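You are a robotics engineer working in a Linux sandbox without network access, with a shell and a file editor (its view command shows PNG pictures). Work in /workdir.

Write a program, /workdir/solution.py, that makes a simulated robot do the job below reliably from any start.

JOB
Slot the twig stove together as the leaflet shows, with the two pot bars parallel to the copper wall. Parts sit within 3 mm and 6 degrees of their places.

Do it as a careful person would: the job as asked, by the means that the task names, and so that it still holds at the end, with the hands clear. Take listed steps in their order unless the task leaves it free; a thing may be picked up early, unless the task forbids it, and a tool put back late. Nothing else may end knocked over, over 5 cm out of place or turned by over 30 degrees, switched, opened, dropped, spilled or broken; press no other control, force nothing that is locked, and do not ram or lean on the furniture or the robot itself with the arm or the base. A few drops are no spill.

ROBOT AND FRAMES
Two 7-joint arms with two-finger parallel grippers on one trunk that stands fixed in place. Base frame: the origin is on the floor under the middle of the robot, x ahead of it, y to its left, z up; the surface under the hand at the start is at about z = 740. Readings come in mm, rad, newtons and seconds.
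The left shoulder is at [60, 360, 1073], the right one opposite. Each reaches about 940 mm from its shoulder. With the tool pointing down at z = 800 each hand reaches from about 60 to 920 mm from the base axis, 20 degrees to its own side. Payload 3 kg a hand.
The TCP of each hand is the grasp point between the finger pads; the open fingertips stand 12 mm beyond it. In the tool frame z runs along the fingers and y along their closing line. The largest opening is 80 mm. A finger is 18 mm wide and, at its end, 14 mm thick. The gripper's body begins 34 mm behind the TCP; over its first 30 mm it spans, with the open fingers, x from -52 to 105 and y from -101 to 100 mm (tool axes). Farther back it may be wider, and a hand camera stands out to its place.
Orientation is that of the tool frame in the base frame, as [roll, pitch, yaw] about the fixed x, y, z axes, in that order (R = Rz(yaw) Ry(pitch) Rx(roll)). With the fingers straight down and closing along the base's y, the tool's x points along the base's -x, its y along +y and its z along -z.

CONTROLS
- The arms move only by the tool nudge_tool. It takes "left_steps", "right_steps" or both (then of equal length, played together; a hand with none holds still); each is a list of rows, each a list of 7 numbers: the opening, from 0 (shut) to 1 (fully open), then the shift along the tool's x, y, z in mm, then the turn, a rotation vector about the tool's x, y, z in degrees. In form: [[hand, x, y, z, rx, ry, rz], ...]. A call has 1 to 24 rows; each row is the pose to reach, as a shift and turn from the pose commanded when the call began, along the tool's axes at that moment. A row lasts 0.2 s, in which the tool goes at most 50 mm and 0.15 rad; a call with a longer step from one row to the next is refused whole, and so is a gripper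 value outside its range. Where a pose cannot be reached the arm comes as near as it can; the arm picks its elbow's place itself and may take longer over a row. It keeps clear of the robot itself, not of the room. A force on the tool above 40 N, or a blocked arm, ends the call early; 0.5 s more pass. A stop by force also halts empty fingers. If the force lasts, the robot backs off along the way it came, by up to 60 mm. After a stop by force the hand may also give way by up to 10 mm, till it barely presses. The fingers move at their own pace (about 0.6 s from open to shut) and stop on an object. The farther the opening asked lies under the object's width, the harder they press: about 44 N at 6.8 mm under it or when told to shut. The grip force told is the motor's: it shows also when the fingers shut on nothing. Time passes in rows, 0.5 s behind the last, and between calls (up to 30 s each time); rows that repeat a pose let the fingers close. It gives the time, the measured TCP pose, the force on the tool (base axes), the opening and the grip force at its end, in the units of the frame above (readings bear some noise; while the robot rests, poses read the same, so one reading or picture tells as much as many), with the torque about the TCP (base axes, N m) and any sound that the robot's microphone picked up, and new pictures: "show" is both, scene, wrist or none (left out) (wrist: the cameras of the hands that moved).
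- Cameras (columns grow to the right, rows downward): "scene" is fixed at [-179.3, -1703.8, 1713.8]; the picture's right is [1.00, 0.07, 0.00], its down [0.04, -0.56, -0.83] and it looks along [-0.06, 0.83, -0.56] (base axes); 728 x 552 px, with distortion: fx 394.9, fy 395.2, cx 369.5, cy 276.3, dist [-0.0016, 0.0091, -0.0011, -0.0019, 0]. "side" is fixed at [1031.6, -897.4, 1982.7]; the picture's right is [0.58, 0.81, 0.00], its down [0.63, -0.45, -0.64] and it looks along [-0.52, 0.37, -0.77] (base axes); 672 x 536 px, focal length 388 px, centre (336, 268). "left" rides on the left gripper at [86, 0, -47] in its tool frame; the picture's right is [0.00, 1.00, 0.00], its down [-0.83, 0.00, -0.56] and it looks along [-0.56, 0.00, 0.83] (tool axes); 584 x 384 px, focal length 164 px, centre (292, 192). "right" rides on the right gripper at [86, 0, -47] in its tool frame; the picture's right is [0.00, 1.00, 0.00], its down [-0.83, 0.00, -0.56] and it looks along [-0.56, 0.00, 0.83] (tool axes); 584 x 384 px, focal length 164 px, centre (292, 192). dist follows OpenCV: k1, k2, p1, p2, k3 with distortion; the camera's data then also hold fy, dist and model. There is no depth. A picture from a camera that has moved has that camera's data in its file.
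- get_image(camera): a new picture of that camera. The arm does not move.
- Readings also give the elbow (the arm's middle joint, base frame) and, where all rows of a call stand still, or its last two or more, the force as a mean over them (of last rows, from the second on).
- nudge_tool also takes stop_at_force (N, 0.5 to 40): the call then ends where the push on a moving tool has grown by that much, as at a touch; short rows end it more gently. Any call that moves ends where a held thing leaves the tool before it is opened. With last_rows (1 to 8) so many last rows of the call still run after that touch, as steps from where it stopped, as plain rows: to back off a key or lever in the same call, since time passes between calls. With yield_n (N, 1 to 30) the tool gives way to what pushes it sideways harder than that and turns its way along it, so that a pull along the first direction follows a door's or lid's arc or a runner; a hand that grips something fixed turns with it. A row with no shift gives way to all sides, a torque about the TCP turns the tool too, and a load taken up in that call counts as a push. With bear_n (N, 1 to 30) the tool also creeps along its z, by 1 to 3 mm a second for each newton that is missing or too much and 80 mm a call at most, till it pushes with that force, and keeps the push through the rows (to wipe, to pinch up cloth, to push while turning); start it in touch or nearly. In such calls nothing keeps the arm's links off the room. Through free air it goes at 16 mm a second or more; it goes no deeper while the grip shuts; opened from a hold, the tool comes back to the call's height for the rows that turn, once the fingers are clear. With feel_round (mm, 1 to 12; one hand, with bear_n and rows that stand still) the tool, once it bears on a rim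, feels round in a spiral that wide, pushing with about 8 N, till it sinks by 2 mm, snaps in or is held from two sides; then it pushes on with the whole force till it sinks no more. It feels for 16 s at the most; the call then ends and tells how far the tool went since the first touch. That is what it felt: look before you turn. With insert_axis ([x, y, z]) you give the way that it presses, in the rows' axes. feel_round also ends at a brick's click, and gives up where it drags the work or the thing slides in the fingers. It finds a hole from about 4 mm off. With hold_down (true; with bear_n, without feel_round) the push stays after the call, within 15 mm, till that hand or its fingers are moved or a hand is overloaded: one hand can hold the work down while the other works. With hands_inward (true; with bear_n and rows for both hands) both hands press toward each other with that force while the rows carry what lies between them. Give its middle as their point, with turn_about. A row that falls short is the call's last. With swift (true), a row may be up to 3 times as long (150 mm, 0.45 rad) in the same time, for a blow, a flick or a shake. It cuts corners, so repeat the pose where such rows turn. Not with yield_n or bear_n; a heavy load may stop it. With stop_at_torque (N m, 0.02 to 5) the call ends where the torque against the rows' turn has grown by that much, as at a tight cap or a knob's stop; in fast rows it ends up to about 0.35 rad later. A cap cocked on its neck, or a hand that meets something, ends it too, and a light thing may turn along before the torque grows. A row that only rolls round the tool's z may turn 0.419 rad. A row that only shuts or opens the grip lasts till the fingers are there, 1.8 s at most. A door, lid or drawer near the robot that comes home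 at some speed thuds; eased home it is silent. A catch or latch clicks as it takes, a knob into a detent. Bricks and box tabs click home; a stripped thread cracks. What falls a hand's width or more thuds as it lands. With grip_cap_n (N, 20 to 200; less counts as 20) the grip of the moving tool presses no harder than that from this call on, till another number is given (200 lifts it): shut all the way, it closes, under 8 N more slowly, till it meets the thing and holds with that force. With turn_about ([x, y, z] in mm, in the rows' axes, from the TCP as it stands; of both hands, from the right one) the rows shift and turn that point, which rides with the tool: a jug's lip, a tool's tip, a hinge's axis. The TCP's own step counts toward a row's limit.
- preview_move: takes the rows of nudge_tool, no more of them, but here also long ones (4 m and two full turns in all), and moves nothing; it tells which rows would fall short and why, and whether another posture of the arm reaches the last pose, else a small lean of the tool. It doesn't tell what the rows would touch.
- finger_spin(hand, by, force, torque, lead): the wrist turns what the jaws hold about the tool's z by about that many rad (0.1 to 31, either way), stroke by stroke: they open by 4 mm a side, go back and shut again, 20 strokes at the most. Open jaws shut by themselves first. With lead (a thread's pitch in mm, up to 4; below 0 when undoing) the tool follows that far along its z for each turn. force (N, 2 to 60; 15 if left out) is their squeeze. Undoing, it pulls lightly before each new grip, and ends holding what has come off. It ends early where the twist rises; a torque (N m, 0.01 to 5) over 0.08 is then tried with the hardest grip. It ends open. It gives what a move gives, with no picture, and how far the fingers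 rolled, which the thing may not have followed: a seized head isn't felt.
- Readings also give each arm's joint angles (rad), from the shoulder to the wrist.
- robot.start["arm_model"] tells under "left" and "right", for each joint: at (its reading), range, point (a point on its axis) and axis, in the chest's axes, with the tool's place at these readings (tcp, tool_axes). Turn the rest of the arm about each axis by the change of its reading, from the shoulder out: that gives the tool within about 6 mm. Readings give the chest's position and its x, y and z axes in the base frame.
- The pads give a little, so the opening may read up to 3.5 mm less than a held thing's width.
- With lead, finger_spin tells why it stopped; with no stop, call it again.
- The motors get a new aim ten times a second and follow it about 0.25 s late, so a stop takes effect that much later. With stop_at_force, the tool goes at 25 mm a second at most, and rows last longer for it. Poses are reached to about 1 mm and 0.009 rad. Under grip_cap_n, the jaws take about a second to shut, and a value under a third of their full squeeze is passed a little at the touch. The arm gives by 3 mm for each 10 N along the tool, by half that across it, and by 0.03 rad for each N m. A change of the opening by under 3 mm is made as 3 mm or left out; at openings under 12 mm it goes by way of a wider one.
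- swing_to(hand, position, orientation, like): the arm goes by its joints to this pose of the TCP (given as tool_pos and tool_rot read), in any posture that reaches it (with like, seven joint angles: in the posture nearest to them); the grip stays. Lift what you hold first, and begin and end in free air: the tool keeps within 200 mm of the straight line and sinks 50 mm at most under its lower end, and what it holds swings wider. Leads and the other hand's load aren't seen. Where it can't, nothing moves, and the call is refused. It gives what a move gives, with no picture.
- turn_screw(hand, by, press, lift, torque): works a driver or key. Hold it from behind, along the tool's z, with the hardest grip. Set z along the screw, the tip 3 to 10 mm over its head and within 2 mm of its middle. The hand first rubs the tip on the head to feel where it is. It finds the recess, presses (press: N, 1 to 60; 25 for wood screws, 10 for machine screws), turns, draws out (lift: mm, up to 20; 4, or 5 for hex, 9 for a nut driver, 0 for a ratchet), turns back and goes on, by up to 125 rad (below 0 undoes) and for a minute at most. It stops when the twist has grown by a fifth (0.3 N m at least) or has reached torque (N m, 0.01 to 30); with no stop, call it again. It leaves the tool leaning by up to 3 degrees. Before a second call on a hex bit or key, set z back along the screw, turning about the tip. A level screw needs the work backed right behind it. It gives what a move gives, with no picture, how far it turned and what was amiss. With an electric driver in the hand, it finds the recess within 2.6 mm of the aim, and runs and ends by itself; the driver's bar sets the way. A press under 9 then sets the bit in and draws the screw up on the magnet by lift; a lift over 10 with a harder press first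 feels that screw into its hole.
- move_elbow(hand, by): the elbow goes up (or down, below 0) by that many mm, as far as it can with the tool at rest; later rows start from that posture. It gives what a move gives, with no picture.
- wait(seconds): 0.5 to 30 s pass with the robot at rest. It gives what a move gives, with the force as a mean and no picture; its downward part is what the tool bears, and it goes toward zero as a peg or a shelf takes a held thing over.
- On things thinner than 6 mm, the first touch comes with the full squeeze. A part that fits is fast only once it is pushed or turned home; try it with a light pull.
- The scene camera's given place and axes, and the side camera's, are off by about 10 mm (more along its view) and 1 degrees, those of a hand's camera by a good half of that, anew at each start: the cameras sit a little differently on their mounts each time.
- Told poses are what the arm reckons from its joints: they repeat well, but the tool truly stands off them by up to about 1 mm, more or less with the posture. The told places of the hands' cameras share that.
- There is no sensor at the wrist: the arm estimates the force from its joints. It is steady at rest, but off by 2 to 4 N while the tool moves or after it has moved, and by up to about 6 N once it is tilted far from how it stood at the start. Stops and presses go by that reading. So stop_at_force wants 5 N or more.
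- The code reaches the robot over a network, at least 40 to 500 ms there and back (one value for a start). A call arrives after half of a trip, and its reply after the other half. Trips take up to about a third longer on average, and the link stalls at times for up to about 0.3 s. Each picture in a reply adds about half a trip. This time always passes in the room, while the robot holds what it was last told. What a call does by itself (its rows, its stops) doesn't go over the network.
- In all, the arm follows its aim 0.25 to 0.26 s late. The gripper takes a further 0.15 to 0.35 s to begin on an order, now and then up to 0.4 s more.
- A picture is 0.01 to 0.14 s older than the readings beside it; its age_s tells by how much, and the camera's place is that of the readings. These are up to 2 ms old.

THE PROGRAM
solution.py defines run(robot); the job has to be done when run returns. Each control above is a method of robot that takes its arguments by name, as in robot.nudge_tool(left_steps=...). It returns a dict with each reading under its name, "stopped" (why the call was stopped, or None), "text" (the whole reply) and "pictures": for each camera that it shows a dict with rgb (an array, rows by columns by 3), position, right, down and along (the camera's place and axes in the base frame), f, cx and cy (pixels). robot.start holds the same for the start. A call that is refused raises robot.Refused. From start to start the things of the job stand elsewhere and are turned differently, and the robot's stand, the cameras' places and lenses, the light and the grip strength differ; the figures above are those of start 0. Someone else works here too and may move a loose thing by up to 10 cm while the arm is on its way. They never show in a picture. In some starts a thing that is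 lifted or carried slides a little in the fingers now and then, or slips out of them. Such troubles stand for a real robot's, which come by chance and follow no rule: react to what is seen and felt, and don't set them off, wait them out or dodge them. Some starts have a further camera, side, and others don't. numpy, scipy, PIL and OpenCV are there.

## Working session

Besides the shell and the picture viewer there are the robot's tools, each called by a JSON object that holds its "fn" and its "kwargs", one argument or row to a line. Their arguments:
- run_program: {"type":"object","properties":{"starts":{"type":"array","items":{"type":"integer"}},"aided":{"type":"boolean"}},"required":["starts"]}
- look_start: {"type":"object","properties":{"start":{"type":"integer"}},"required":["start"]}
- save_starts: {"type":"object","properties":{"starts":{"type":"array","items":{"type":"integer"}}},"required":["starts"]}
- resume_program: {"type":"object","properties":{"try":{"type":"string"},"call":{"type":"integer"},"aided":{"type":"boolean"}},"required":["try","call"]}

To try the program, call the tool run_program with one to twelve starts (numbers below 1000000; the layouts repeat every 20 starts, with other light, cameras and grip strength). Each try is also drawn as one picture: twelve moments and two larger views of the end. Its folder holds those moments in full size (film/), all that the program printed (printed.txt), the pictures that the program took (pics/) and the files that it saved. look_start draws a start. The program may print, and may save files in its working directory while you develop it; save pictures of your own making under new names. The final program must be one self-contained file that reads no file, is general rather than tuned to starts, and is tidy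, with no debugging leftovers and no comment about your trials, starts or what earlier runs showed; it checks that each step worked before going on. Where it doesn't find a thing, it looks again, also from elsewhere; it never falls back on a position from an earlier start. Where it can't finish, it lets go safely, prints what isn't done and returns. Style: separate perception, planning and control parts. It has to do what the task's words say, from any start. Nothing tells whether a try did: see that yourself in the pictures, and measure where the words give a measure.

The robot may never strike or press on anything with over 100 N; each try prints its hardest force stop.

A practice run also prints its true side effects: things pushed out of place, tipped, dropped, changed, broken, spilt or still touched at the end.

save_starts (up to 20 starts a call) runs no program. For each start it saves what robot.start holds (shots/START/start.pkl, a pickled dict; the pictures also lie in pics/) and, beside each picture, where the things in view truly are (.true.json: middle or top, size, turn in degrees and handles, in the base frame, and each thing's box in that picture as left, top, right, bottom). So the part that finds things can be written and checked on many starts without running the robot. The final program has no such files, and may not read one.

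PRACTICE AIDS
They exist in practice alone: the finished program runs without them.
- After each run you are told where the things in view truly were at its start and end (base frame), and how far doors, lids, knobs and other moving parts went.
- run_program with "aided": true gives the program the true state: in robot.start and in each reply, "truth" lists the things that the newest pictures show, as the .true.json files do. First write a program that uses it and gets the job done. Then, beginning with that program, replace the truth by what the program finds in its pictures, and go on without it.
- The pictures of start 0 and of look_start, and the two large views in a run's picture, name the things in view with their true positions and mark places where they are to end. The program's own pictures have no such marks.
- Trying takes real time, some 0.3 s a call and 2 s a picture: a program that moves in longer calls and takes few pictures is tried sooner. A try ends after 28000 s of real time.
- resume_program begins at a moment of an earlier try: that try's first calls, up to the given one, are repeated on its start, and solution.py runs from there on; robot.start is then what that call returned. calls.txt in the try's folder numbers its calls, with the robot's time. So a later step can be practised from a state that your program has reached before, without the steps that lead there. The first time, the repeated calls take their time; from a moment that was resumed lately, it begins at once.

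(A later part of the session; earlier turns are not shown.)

View /workdir/runs/041_start309/film.png

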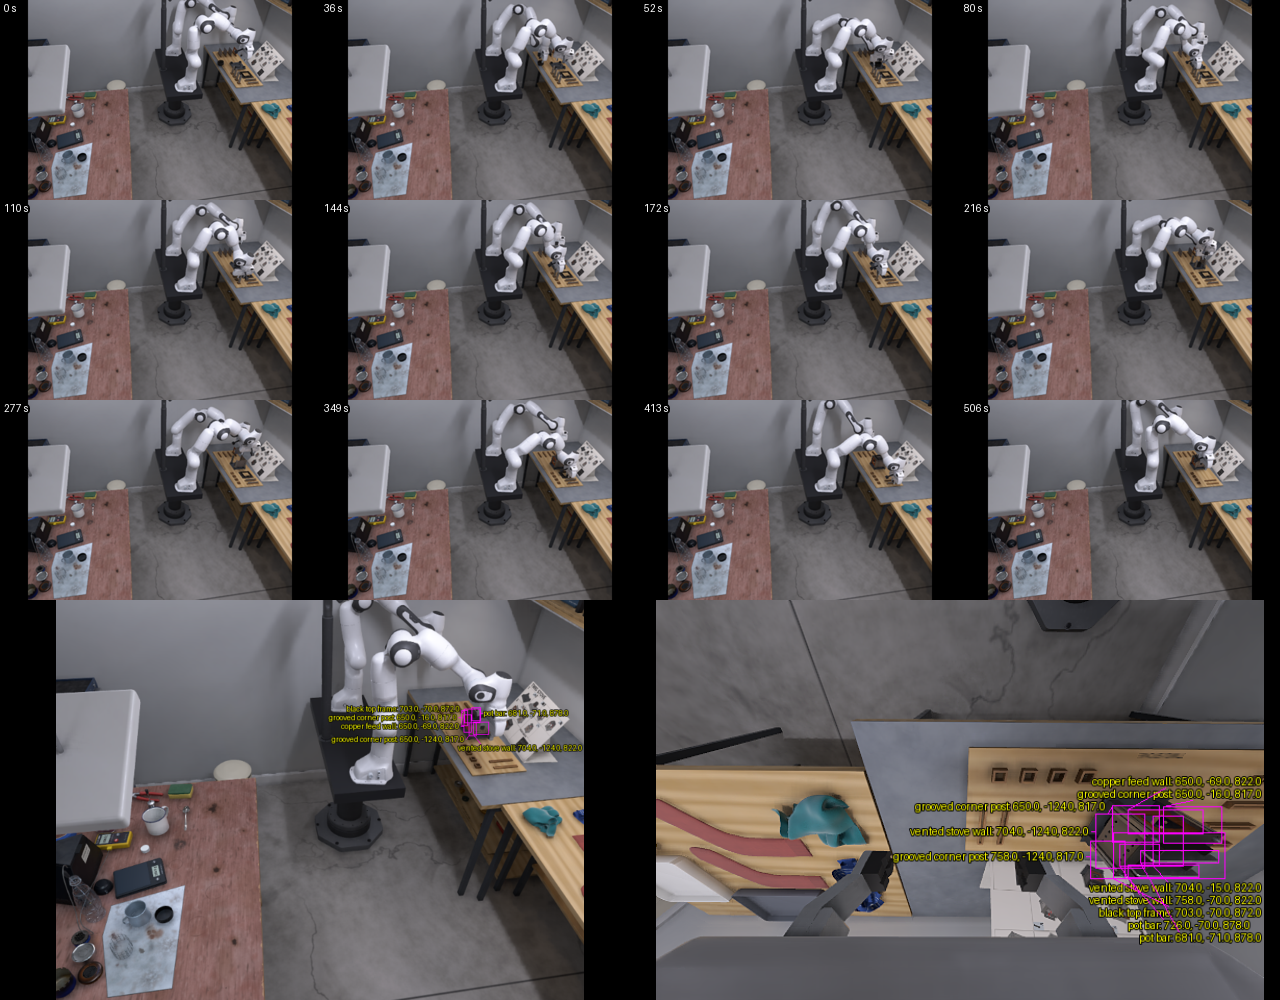

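{"fn": "run_program", "kwargs": {
  "starts": [312,313,314,315,316,317,318,319,321,4022,7345,90117],
  "aided": false
}}

```text
start 312: the program ran to its end; ended at 464 s after 268 calls; force stops 0; side effects: none; picture: runs/042_start312/film.png
truly, at the start (base frame, mm): black fire basket middle [610.0, 61.0, 766.0], turned -122.0 degrees; grooved corner post middle [634.0, -55.0, 805.0], turned -90.0 degrees; grooved corner post middle [634.0, -115.0, 805.0], turned -90.0 degrees; grooved corner post middle [634.0, -175.0, 805.0], turned -90.0 degrees; grooved corner post middle [634.0, -235.0, 805.0], turned -90.0 degrees; vented stove wall middle [640.0, 360.0, 790.0], turned -90.0 degrees; vented stove wall middle [705.0, 360.0, 790.0], turned -90.0 degrees; vented stove wall middle [770.0, 360.0, 790.0], turned -90.0 degrees; copper feed wall middle [834.0, 360.0, 790.0], turned -90.0 degrees; black top frame middle [779.0, -95.0, 758.0], turned -90.0 degrees; pot bar middle [779.0, -205.0, 761.0], turned 0.0 degrees; pot bar middle [779.0, -260.0, 761.0], turned 0.0 degrees; square ash pan middle [754.0, 80.0, 765.0], turned -90.0 degrees; twig stove board middle [729.0, 80.0, 751.0], turned -90.0 degrees
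truly, at the end (base frame, mm): black fire basket middle [754.0, 80.0, 778.0], turned -104.0 degrees; grooved corner post middle [808.0, 134.0, 817.0], turned 0.0 degrees; grooved corner post middle [700.0, 134.0, 817.0], turned -180.0 degrees; grooved corner post middle [700.0, 26.0, 817.0], turned -90.0 degrees; grooved corner post middle [808.0, 26.0, 817.0], turned 180.0 degrees; vented stove wall middle [808.0, 80.0, 822.0], turned -90.0 degrees; vented stove wall middle [754.0, 26.0, 822.0], turned 0.0 degrees; vented stove wall middle [754.0, 135.0, 822.0], turned 0.0 degrees; copper feed wall middle [700.0, 81.0, 822.0], turned -90.0 degrees; black top frame middle [753.0, 80.0, 872.0], turned -90.0 degrees; pot bar middle [775.0, 81.0, 878.0], turned 90.0 degrees; pot bar middle [732.0, 81.0, 878.0], turned 90.0 degrees
The stove is assembled.

start 313: the program ran to its end; ended at 461 s after 274 calls; force stops 0; side effects: none; picture: runs/042_start313/film.png
truly, at the start (base frame, mm): black fire basket middle [678.0, 123.0, 766.0], turned 123.0 degrees; grooved corner post middle [534.0, -155.0, 805.0], turned -90.0 degrees; grooved corner post middle [534.0, -215.0, 805.0], turned -90.0 degrees; grooved corner post middle [534.0, -275.0, 805.0], turned -90.0 degrees; grooved corner post middle [534.0, -335.0, 805.0], turned -90.0 degrees; vented stove wall middle [540.0, 260.0, 790.0], turned -90.0 degrees; vented stove wall middle [605.0, 260.0, 790.0], turned -90.0 degrees; vented stove wall middle [670.0, 260.0, 790.0], turned -90.0 degrees; copper feed wall middle [734.0, 260.0, 790.0], turned -90.0 degrees; black top frame middle [679.0, -195.0, 758.0], turned -90.0 degrees; pot bar middle [679.0, -305.0, 761.0], turned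 0.0 degrees; pot bar middle [679.0, -360.0, 761.0], turned 0.0 degrees; square ash pan middle [654.0, -20.0, 765.0], turned -90.0 degrees; twig stove board middle [629.0, -20.0, 751.0], turned -90.0 degrees; twig stove leaflet middle [938.0, -24.0, 873.0], turned -98.0 degrees
truly, at the end (base frame, mm): black fire basket middle [654.0, -20.0, 778.0], turned -174.0 degrees; grooved corner post middle [708.0, -74.0, 817.0], turned -90.0 degrees; grooved corner post middle [708.0, 34.0, 817.0], turned -90.0 degrees; grooved corner post middle [600.0, -74.0, 817.0], turned -90.0 degrees; grooved corner post middle [600.0, 34.0, 817.0], turned -90.0 degrees; vented stove wall middle [654.0, 34.0, 822.0], turned 0.0 degrees; vented stove wall middle [654.0, -74.0, 822.0], turned 0.0 degrees; vented stove wall middle [708.0, -21.0, 822.0], turned -90.0 degrees; copper feed wall middle [600.0, -19.0, 822.0], turned -90.0 degrees; black top frame middle [653.0, -20.0, 872.0], turned -90.0 degrees; pot bar middle [675.0, -20.0, 878.0], turned 90.0 degrees; pot bar middle [632.0, -20.0, 878.0], turned 90.0 degrees
The stove is assembled.

start 314: the program ran to its end; ended at 545 s after 275 calls; force stops 0; side effects: none; picture: runs/042_start314/film.png
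truly, at the start (base frame, mm): black fire basket middle [600.0, 294.0, 766.0], turned -45.0 degrees; grooved corner post middle [534.0, -5.0, 805.0], turned -90.0 degrees; grooved corner post middle [534.0, -65.0, 805.0], turned -90.0 degrees; grooved corner post middle [534.0, -125.0, 805.0], turned -90.0 degrees; grooved corner post middle [534.0, -185.0, 805.0], turned -90.0 degrees; vented stove wall middle [540.0, 410.0, 790.0], turned -90.0 degrees; vented stove wall middle [605.0, 410.0, 790.0], turned -90.0 degrees; vented stove wall middle [670.0, 410.0, 790.0], turned -90.0 degrees; copper feed wall middle [734.0, 410.0, 790.0], turned -90.0 degrees; black top frame middle [679.0, -45.0, 758.0], turned -90.0 degrees; pot bar middle [679.0, -155.0, 761.0], turned 0.0 degrees; pot bar middle [679.0, -210.0, 761.0], turned 0.0 degrees; square ash pan middle [654.0, 130.0, 765.0], turned -90.0 degrees; twig stove board middle [629.0, 130.0, 751.0], turned -90.0 degrees
truly, at the end (base frame, mm): black fire basket middle [653.0, 130.0, 778.0], turned 29.0 degrees; grooved corner post middle [708.0, 76.0, 817.0], turned 90.0 degrees; grooved corner post middle [708.0, 184.0, 817.0], turned -90.0 degrees; grooved corner post middle [600.0, 76.0, 817.0], turned -90.0 degrees; grooved corner post middle [600.0, 185.0, 817.0], turned -90.0 degrees; vented stove wall middle [654.0, 185.0, 822.0], turned 0.0 degrees; vented stove wall middle [654.0, 76.0, 822.0], turned 0.0 degrees; vented stove wall middle [708.0, 130.0, 822.0], turned -90.0 degrees; copper feed wall middle [600.0, 130.0, 822.0], turned -90.0 degrees; black top frame middle [653.0, 130.0, 873.0], turned -90.0 degrees; pot bar middle [676.0, 130.0, 879.0], turned -90.0 degrees; pot bar middle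 [632.0, 131.0, 879.0], turned 90.0 degrees
The stove is assembled.

start 315: the program ran to its end; ended at 485 s after 268 calls; force stops 0; side effects: none; picture: runs/042_start315/film.png
truly, at the start (base frame, mm): black fire basket middle [423.0, 120.0, 765.0], turned -18.0 degrees; grooved corner post middle [484.0, -5.0, 805.0], turned -90.0 degrees; grooved corner post middle [484.0, -65.0, 805.0], turned -90.0 degrees; grooved corner post middle [484.0, -125.0, 805.0], turned -90.0 degrees; grooved corner post middle [484.0, -185.0, 805.0], turned -90.0 degrees; vented stove wall middle [490.0, 410.0, 790.0], turned -90.0 degrees; vented stove wall middle [555.0, 410.0, 790.0], turned -90.0 degrees; vented stove wall middle [620.0, 410.0, 790.0], turned -90.0 degrees; copper feed wall middle [684.0, 410.0, 790.0], turned -90.0 degrees; black top frame middle [592.0, -60.0, 758.0], turned -79.0 degrees; pot bar middle [629.0, -155.0, 761.0], turned 0.0 degrees; pot bar middle [629.0, -210.0, 761.0], turned 0.0 degrees; square ash pan middle [604.0, 130.0, 765.0], turned -90.0 degrees; twig stove board middle [579.0, 130.0, 751.0], turned -90.0 degrees; twig stove leaflet middle [880.0, 167.0, 873.0], turned -83.0 degrees
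truly, at the end (base frame, mm): black fire basket middle [605.0, 130.0, 778.0], turned 1.0 degrees; grooved corner post middle [658.0, 184.0, 817.0], turned -90.0 degrees; grooved corner post middle [658.0, 76.0, 817.0], turned -90.0 degrees; grooved corner post middle [550.0, 184.0, 817.0], turned -90.0 degrees; grooved corner post middle [550.0, 76.0, 817.0], turned -90.0 degrees; vented stove wall middle [603.0, 184.0, 822.0], turned 0.0 degrees; vented stove wall middle [604.0, 77.0, 822.0], turned 0.0 degrees; vented stove wall middle [658.0, 130.0, 822.0], turned -90.0 degrees; copper feed wall middle [550.0, 131.0, 822.0], turned -90.0 degrees; black top frame middle [603.0, 130.0, 872.0], turned -90.0 degrees; pot bar middle [626.0, 131.0, 878.0], turned 90.0 degrees; pot bar middle [582.0, 130.0, 878.0], turned 90.0 degrees; teal pack towel middle [615.0, -612.0, 761.0], its own corners [[711.0, -531.0, 741.0], [686.0, -605.0, 741.0], [575.0, -714.0, 758.0], [632.0, -541.0, 747.0]], 22% lying open
The stove is assembled.

start 316: the program ran to its end; ended at 462 s after 266 calls; force stops 0; side effects: none; picture: runs/042_start316/film.png
truly, at the start (base frame, mm): black fire basket middle [617.0, 136.0, 766.0], turned -86.0 degrees; grooved corner post middle [634.0, -105.0, 805.0], turned -90.0 degrees; grooved corner post middle [634.0, -165.0, 805.0], turned -90.0 degrees; grooved corner post middle [634.0, -225.0, 805.0], turned -90.0 degrees; grooved corner post middle [634.0, -285.0, 805.0], turned -90.0 degrees; vented stove wall middle [640.0, 310.0, 790.0], turned -90.0 degrees; vented stove wall middle [705.0, 310.0, 790.0], turned -90.0 degrees; vented stove wall middle [770.0, 310.0, 790.0], turned -90.0 degrees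; copper feed wall middle [834.0, 310.0, 790.0], turned -90.0 degrees; black top frame middle [779.0, -145.0, 758.0], turned -90.0 degrees; pot bar middle [779.0, -255.0, 761.0], turned 0.0 degrees; pot bar middle [779.0, -310.0, 761.0], turned 0.0 degrees; square ash pan middle [754.0, 30.0, 765.0], turned -90.0 degrees; twig stove board middle [729.0, 30.0, 751.0], turned -90.0 degrees
truly, at the end (base frame, mm): black fire basket middle [754.0, 30.0, 778.0], turned 35.0 degrees; grooved corner post middle [808.0, 84.0, 817.0], turned 0.0 degrees; grooved corner post middle [700.0, 85.0, 817.0], turned -180.0 degrees; grooved corner post middle [700.0, -24.0, 817.0], turned -90.0 degrees; grooved corner post middle [808.0, -24.0, 817.0], turned 180.0 degrees; vented stove wall middle [808.0, 30.0, 822.0], turned -90.0 degrees; vented stove wall middle [754.0, -24.0, 822.0], turned 0.0 degrees; vented stove wall middle [755.0, 85.0, 822.0], turned 0.0 degrees; copper feed wall middle [700.0, 31.0, 822.0], turned -90.0 degrees; black top frame middle [755.0, 31.0, 872.0], turned -90.0 degrees; pot bar middle [776.0, 31.0, 878.0], turned 90.0 degrees; pot bar middle [732.0, 30.0, 878.0], turned 90.0 degrees
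The stove is assembled.

start 317: the program ran to its end; ended at 500 s after 267 calls; force stops 0; side effects: none; picture: runs/042_start317/film.png
truly, at the start (base frame, mm): black fire basket middle [574.0, 118.0, 765.0], turned -90.0 degrees; grooved corner post middle [634.0, -55.0, 805.0], turned -90.0 degrees; grooved corner post middle [634.0, -115.0, 805.0], turned -90.0 degrees; grooved corner post middle [634.0, -175.0, 805.0], turned -90.0 degrees; grooved corner post middle [634.0, -235.0, 805.0], turned -90.0 degrees; vented stove wall middle [640.0, 360.0, 790.0], turned -90.0 degrees; vented stove wall middle [705.0, 360.0, 790.0], turned -90.0 degrees; vented stove wall middle [770.0, 360.0, 790.0], turned -90.0 degrees; copper feed wall middle [834.0, 360.0, 790.0], turned -90.0 degrees; black top frame middle [770.0, -96.0, 758.0], turned -64.0 degrees; pot bar middle [779.0, -205.0, 761.0], turned 0.0 degrees; pot bar middle [779.0, -260.0, 761.0], turned 0.0 degrees; twig stove board middle [729.0, 80.0, 751.0], turned -90.0 degrees; square ash pan middle [754.0, 80.0, 765.0], turned -90.0 degrees
truly, at the end (base frame, mm): black fire basket middle [754.0, 80.0, 778.0], turned 150.0 degrees; grooved corner post middle [808.0, 135.0, 817.0], turned 0.0 degrees; grooved corner post middle [700.0, 135.0, 817.0], turned -180.0 degrees; grooved corner post middle [700.0, 26.0, 817.0], turned -90.0 degrees; grooved corner post middle [808.0, 26.0, 817.0], turned 180.0 degrees; vented stove wall middle [808.0, 80.0, 822.0], turned -90.0 degrees; vented stove wall middle [754.0, 135.0, 822.0], turned 0.0 degrees; vented stove wall middle [753.0, 26.0, 822.0], turned 0.0 degrees; copper feed wall middle [700.0, 81.0, 822.0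], turned -90.0 degrees; black top frame middle [753.0, 81.0, 873.0], turned -90.0 degrees; pot bar middle [775.0, 81.0, 879.0], turned 90.0 degrees; pot bar middle [731.0, 80.0, 878.0], turned 90.0 degrees
The stove is assembled.

start 318: the program ran to its end; ended at 468 s after 263 calls; force stops 0; side effects: none; picture: runs/042_start318/film.png
truly, at the start (base frame, mm): black fire basket middle [590.0, -118.0, 766.0], turned 85.0 degrees; grooved corner post middle [634.0, -205.0, 805.0], turned -90.0 degrees; grooved corner post middle [634.0, -265.0, 805.0], turned -90.0 degrees; grooved corner post middle [634.0, -325.0, 805.0], turned -90.0 degrees; grooved corner post middle [634.0, -385.0, 805.0], turned -90.0 degrees; vented stove wall middle [640.0, 210.0, 790.0], turned -90.0 degrees; vented stove wall middle [705.0, 210.0, 790.0], turned -90.0 degrees; vented stove wall middle [770.0, 210.0, 790.0], turned -90.0 degrees; copper feed wall middle [834.0, 210.0, 790.0], turned -90.0 degrees; black top frame middle [807.0, -259.0, 758.0], turned -88.0 degrees; pot bar middle [779.0, -355.0, 761.0], turned 0.0 degrees; pot bar middle [779.0, -410.0, 761.0], turned 0.0 degrees; twig stove board middle [729.0, -70.0, 751.0], turned -90.0 degrees; square ash pan middle [754.0, -70.0, 765.0], turned -90.0 degrees
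truly, at the end (base frame, mm): black fire basket middle [755.0, -70.0, 778.0], turned 102.0 degrees; grooved corner post middle [700.0, -16.0, 817.0], turned -90.0 degrees; grooved corner post middle [700.0, -124.0, 817.0], turned -90.0 degrees; grooved corner post middle [808.0, -16.0, 817.0], turned -180.0 degrees; grooved corner post middle [808.0, -124.0, 817.0], turned -180.0 degrees; vented stove wall middle [808.0, -69.0, 822.0], turned -90.0 degrees; vented stove wall middle [754.0, -124.0, 822.0], turned 0.0 degrees; vented stove wall middle [754.0, -16.0, 822.0], turned 0.0 degrees; copper feed wall middle [700.0, -69.0, 822.0], turned -90.0 degrees; black top frame middle [753.0, -70.0, 873.0], turned -90.0 degrees; pot bar middle [776.0, -70.0, 879.0], turned 90.0 degrees; pot bar middle [732.0, -70.0, 879.0], turned 90.0 degrees
The stove is assembled.

start 319: the program ran to its end; ended at 465 s after 263 calls; force stops 0; side effects: none; picture: runs/042_start319/film.png
truly, at the start (base frame, mm): black fire basket middle [503.0, -26.0, 766.0], turned 39.0 degrees; grooved corner post middle [534.0, -205.0, 805.0], turned -90.0 degrees; grooved corner post middle [534.0, -265.0, 805.0], turned -90.0 degrees; grooved corner post middle [534.0, -325.0, 805.0], turned -90.0 degrees; grooved corner post middle [534.0, -385.0, 805.0], turned -90.0 degrees; vented stove wall middle [540.0, 210.0, 790.0], turned -90.0 degrees; vented stove wall middle [605.0, 210.0, 790.0], turned -90.0 degrees; vented stove wall middle [670.0, 210.0, 790.0], turned -90.0 degrees; copper feed wall middle [734.0, 210.0, 790.0], turned -90.0 degrees; black top frame middle [678.0, -236.0, 758.0], turned -105.0 degrees; pot bar middle [679.0, -355.0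, 761.0], turned 0.0 degrees; pot bar middle [679.0, -410.0, 761.0], turned 0.0 degrees; twig stove board middle [629.0, -70.0, 751.0], turned -90.0 degrees; square ash pan middle [654.0, -70.0, 765.0], turned -90.0 degrees
truly, at the end (base frame, mm): black fire basket middle [654.0, -69.0, 778.0], turned 39.0 degrees; grooved corner post middle [708.0, -124.0, 817.0], turned -90.0 degrees; grooved corner post middle [708.0, -16.0, 817.0], turned -90.0 degrees; grooved corner post middle [600.0, -124.0, 817.0], turned -90.0 degrees; grooved corner post middle [600.0, -16.0, 817.0], turned -90.0 degrees; vented stove wall middle [654.0, -15.0, 822.0], turned 0.0 degrees; vented stove wall middle [654.0, -124.0, 822.0], turned 0.0 degrees; vented stove wall middle [708.0, -70.0, 822.0], turned -90.0 degrees; copper feed wall middle [600.0, -70.0, 822.0], turned -90.0 degrees; black top frame middle [653.0, -69.0, 872.0], turned -90.0 degrees; pot bar middle [675.0, -69.0, 878.0], turned 90.0 degrees; pot bar middle [632.0, -70.0, 878.0], turned 90.0 degrees
The stove is assembled.

start 321: the program ran to its end; ended at 590 s after 280 calls; force stops 0; side effects: none; picture: runs/042_start321/film.png
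truly, at the start (base frame, mm): black fire basket middle [834.0, 222.0, 766.0], turned -121.0 degrees; grooved corner post middle [684.0, -55.0, 805.0], turned -90.0 degrees; grooved corner post middle [684.0, -115.0, 805.0], turned -90.0 degrees; grooved corner post middle [684.0, -175.0, 805.0], turned -90.0 degrees; grooved corner post middle [684.0, -235.0, 805.0], turned -90.0 degrees; vented stove wall middle [690.0, 360.0, 790.0], turned -90.0 degrees; vented stove wall middle [755.0, 360.0, 790.0], turned -90.0 degrees; vented stove wall middle [820.0, 360.0, 790.0], turned -90.0 degrees; copper feed wall middle [884.0, 360.0, 790.0], turned -90.0 degrees; black top frame middle [849.0, -103.0, 758.0], turned -172.0 degrees; pot bar middle [829.0, -205.0, 761.0], turned 0.0 degrees; pot bar middle [829.0, -260.0, 761.0], turned 0.0 degrees; twig stove board middle [779.0, 80.0, 751.0], turned -90.0 degrees; square ash pan middle [804.0, 80.0, 765.0], turned -90.0 degrees
truly, at the end (base frame, mm): black fire basket middle [761.0, 77.0, 778.0], turned -129.0 degrees; grooved corner post middle [815.0, 132.0, 817.0], turned -89.0 degrees; grooved corner post middle [707.0, 131.0, 817.0], turned -179.0 degrees; grooved corner post middle [708.0, 22.0, 817.0], turned -89.0 degrees; grooved corner post middle [816.0, 24.0, 817.0], turned -179.0 degrees; vented stove wall middle [815.0, 78.0, 822.0], turned -89.0 degrees; vented stove wall middle [761.0, 23.0, 822.0], turned 1.0 degrees; vented stove wall middle [760.0, 131.0, 822.0], turned 1.0 degrees; copper feed wall middle [707.0, 77.0, 822.0], turned -89.0 degrees; black top frame middle [761.0, 76.0, 873.0], turned 91.0 degrees; pot bar middle [783.0, 77.0, 879.0], turned 91.0 degrees; pot bar middle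 [739.0, 77.0, 879.0], turned 91.0 degrees
The stove is assembled.

start 4022: the program ran to its end; ended at 501 s after 272 calls; force stops 0; side effects: none; picture: runs/042_start4022/film.png
truly, at the start (base frame, mm): black fire basket middle [755.0, 63.0, 766.0], turned -171.0 degrees; grooved corner post middle [634.0, -205.0, 805.0], turned -90.0 degrees; grooved corner post middle [634.0, -265.0, 805.0], turned -90.0 degrees; grooved corner post middle [634.0, -325.0, 805.0], turned -90.0 degrees; grooved corner post middle [634.0, -385.0, 805.0], turned -90.0 degrees; vented stove wall middle [640.0, 210.0, 790.0], turned -90.0 degrees; vented stove wall middle [705.0, 210.0, 790.0], turned -90.0 degrees; vented stove wall middle [770.0, 210.0, 790.0], turned -90.0 degrees; copper feed wall middle [834.0, 210.0, 790.0], turned -90.0 degrees; black top frame middle [779.0, -245.0, 758.0], turned -90.0 degrees; pot bar middle [779.0, -355.0, 761.0], turned 0.0 degrees; pot bar middle [779.0, -410.0, 761.0], turned 0.0 degrees; square ash pan middle [754.0, -70.0, 765.0], turned -90.0 degrees
truly, at the end (base frame, mm): black fire basket middle [753.0, -70.0, 778.0], turned -106.0 degrees; grooved corner post middle [700.0, -16.0, 817.0], turned -90.0 degrees; grooved corner post middle [700.0, -124.0, 817.0], turned -90.0 degrees; grooved corner post middle [808.0, -16.0, 817.0], turned -180.0 degrees; grooved corner post middle [808.0, -124.0, 817.0], turned 180.0 degrees; vented stove wall middle [808.0, -70.0, 822.0], turned -90.0 degrees; vented stove wall middle [754.0, -124.0, 822.0], turned 0.0 degrees; vented stove wall middle [753.0, -16.0, 822.0], turned 0.0 degrees; copper feed wall middle [700.0, -69.0, 822.0], turned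 -90.0 degrees; black top frame middle [753.0, -70.0, 873.0], turned -90.0 degrees; pot bar middle [775.0, -69.0, 879.0], turned 90.0 degrees; pot bar middle [732.0, -70.0, 878.0], turned 90.0 degrees
The stove is assembled.

start 7345: the program ran to its end; ended at 463 s after 278 calls; force stops 0; side effects: none; picture: runs/042_start7345/film.png
truly, at the start (base frame, mm): black fire basket middle [468.0, 182.0, 764.0], turned 103.0 degrees; grooved corner post middle [534.0, -55.0, 805.0], turned -90.0 degrees; grooved corner post middle [534.0, -115.0, 805.0], turned -90.0 degrees; grooved corner post middle [534.0, -175.0, 805.0], turned -90.0 degrees; grooved corner post middle [534.0, -235.0, 805.0], turned -90.0 degrees; vented stove wall middle [540.0, 360.0, 790.0], turned -90.0 degrees; vented stove wall middle [605.0, 360.0, 790.0], turned -90.0 degrees; vented stove wall middle [670.0, 360.0, 790.0], turned -90.0 degrees; copper feed wall middle [734.0, 360.0, 790.0], turned -90.0 degrees; black top frame middle [684.0, -73.0, 758.0], turned -179.0 degrees; pot bar middle [679.0, -205.0, 761.0], turned 0.0 degrees; pot bar middle [679.0, -260.0, 761.0], turned 0.0 degrees; twig stove board middle [629.0, 80.0, 751.0], turned -90.0 degrees; square ash pan middle [654.0, 80.0, 765.0], turned -90.0 degrees
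truly, at the end (base frame, mm): black fire basket middle [654.0, 80.0, 778.0], turned 133.0 degrees; grooved corner post middle [708.0, 26.0, 817.0], turned -90.0 degrees; grooved corner post middle [600.0, 26.0, 817.0], turned -90.0 degrees; grooved corner post middle [600.0, 134.0, 817.0], turned -90.0 degrees; grooved corner post middle [708.0, 134.0, 817.0], turned -180.0 degrees; vented stove wall middle [654.0, 134.0, 822.0], turned 0.0 degrees; vented stove wall middle [654.0, 26.0, 822.0], turned 0.0 degrees; vented stove wall middle [708.0, 80.0, 822.0], turned -90.0 degrees; copper feed wall middle [600.0, 81.0, 822.0], turned -90.0 degrees; black top frame middle [655.0, 80.0, 872.0], turned -90.0 degrees; pot bar middle [676.0, 81.0, 878.0], turned 90.0 degrees; pot bar middle [633.0, 81.0, 878.0], turned 89.0 degrees
The stove is assembled.

start 90117: the program ran to its end; ended at 468 s after 267 calls; force stops 0; side effects: none; picture: runs/042_start90117/film.png
truly, at the start (base frame, mm): black fire basket middle [574.0, 118.0, 765.0], turned -90.0 degrees; grooved corner post middle [634.0, -55.0, 805.0], turned -90.0 degrees; grooved corner post middle [634.0, -115.0, 805.0], turned -90.0 degrees; grooved corner post middle [634.0, -175.0, 805.0], turned -90.0 degrees; grooved corner post middle [634.0, -235.0, 805.0], turned -90.0 degrees; vented stove wall middle [640.0, 360.0, 790.0], turned -90.0 degrees; vented stove wall middle [705.0, 360.0, 790.0], turned -90.0 degrees; vented stove wall middle [770.0, 360.0, 790.0], turned -90.0 degrees; copper feed wall middle [834.0, 360.0, 790.0], turned -90.0 degrees; black top frame middle [770.0, -96.0, 758.0], turned -64.0 degrees; pot bar middle [779.0, -205.0, 761.0],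 turned 0.0 degrees; pot bar middle [779.0, -260.0, 761.0], turned 0.0 degrees; square ash pan middle [754.0, 80.0, 765.0], turned -90.0 degrees; twig stove board middle [729.0, 80.0, 751.0], turned -90.0 degrees
truly, at the end (base frame, mm): black fire basket middle [754.0, 80.0, 778.0], turned 158.0 degrees; grooved corner post middle [808.0, 134.0, 817.0], turned 0.0 degrees; grooved corner post middle [700.0, 26.0, 817.0], turned -90.0 degrees; grooved corner post middle [700.0, 134.0, 817.0], turned -180.0 degrees; grooved corner post middle [808.0, 26.0, 817.0], turned 180.0 degrees; vented stove wall middle [808.0, 80.0, 822.0], turned -90.0 degrees; vented stove wall middle [754.0, 27.0, 822.0], turned 0.0 degrees; vented stove wall middle [754.0, 134.0, 822.0], turned 0.0 degrees; copper feed wall middle [700.0, 81.0, 822.0], turned -90.0 degrees; black top frame middle [753.0, 81.0, 872.0], turned -90.0 degrees; pot bar middle [775.0, 81.0, 878.0], turned 90.0 degrees; pot bar middle [731.0, 80.0, 878.0], turned 90.0 degrees
The stove is assembled.
```

```bash
cd /workdir; md5sum solution.py tmp/solution_041.py; ls runs/041_start309 runs/041_start309/pics | head -30; ls runs/041_start309/pics | grep png | tr '\n' ' '; echo; head -5 runs/041_start309/calls.txt | cut -c1-200; grep -n -i -B4 -A3 "left the tool" runs/041_start309/calls.txt | cut -c1-200; cat runs/04[12]_*/printed.txt | sort | uniq -c
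```

```text
b2c5599d520d8af4b58d11412903ba96  solution.py
b2c5599d520d8af4b58d11412903ba96  tmp/solution_041.py
runs/041_start309:
calls.txt
film
film.png
pics
printed.txt
solution.py

runs/041_start309/pics:
000_left.json
000_left.png
000_right.json
000_right.png
000_scene.json
000_scene.png
000_side.json
000_side.png
001_left.json
001_left.png
002_right.json
002_right.png
004_left.json
004_left.png
005_right.json
005_right.png
008_left.json
008_left.png
009_right.json
009_right.png
012_left.json
000_left.png 000_right.png 000_scene.png 000_side.png 001_left.png 002_right.png 004_left.png 005_right.png 008_left.png 009_right.png 012_left.png 013_right.png 015_left.png 016_right.png 021_left.png 022_right.png 032_left.png 033_right.png 041_left.png 042_right.png 051_right.png 052_left.png 060_right.png 061_left.png 069_right.png 070_left.png 074_right.png 075_left.png 084_right.png 085_left.png 087_right.png 088_left.png 096_right.png 097_left.png 101_right.png 102_left.png 109_right.png 110_left.png 118_right.png 119_left.png 123_right.png 124_left.png 132_right.png 133_left.png 141_right.png 142_left.png 146_left.png 147_right.png 154_left.png 155_right.png 163_left.png 164_right.png 168_left.png 169_right.png 176_left.png 177_right.png 184_left.png 185_right.png 190_left.png 191_right.png 198_left.png 199_right.png 206_left.png 207_right.png 211_left.png 212_right.png 219_left.png 220_right.png 222_left.png 223_right.png 230_left.png 231_right.png 238_right.png 239_left.png 246_right.png 247_left.png 254_right.png 255_left.png 259_right.png 260_left.png 266_right.png 267_left.png 275_right.png 276_left.png 280_right.png 281_left.png 292_right.png 294_right.png 297_right.png 300_right.png 301_left.png 308_right.png 309_left.png 316_right.png 317_left.png 321_right.png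 324_right.png 326_right.png 
1 0.1 s get_image
2 0.2 s get_image
3 2.9 s nudge_tool
4 3.0 s get_image
5 3.1 s get_image
      1 Setback: stopped in row 2 (right hand): the held thing left the tool; the commanded pose is now the measured one
     24 The stove is assembled.
```

View /workdir/runs/041_start309/pics/294_right.png

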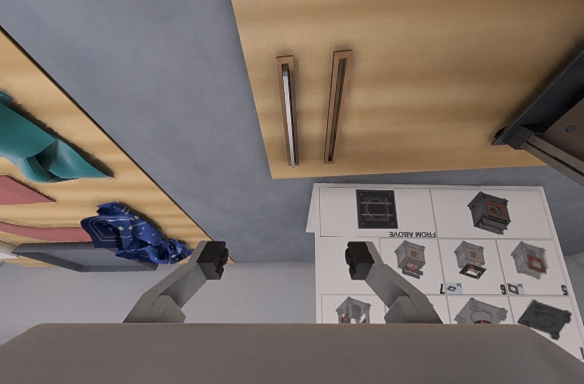

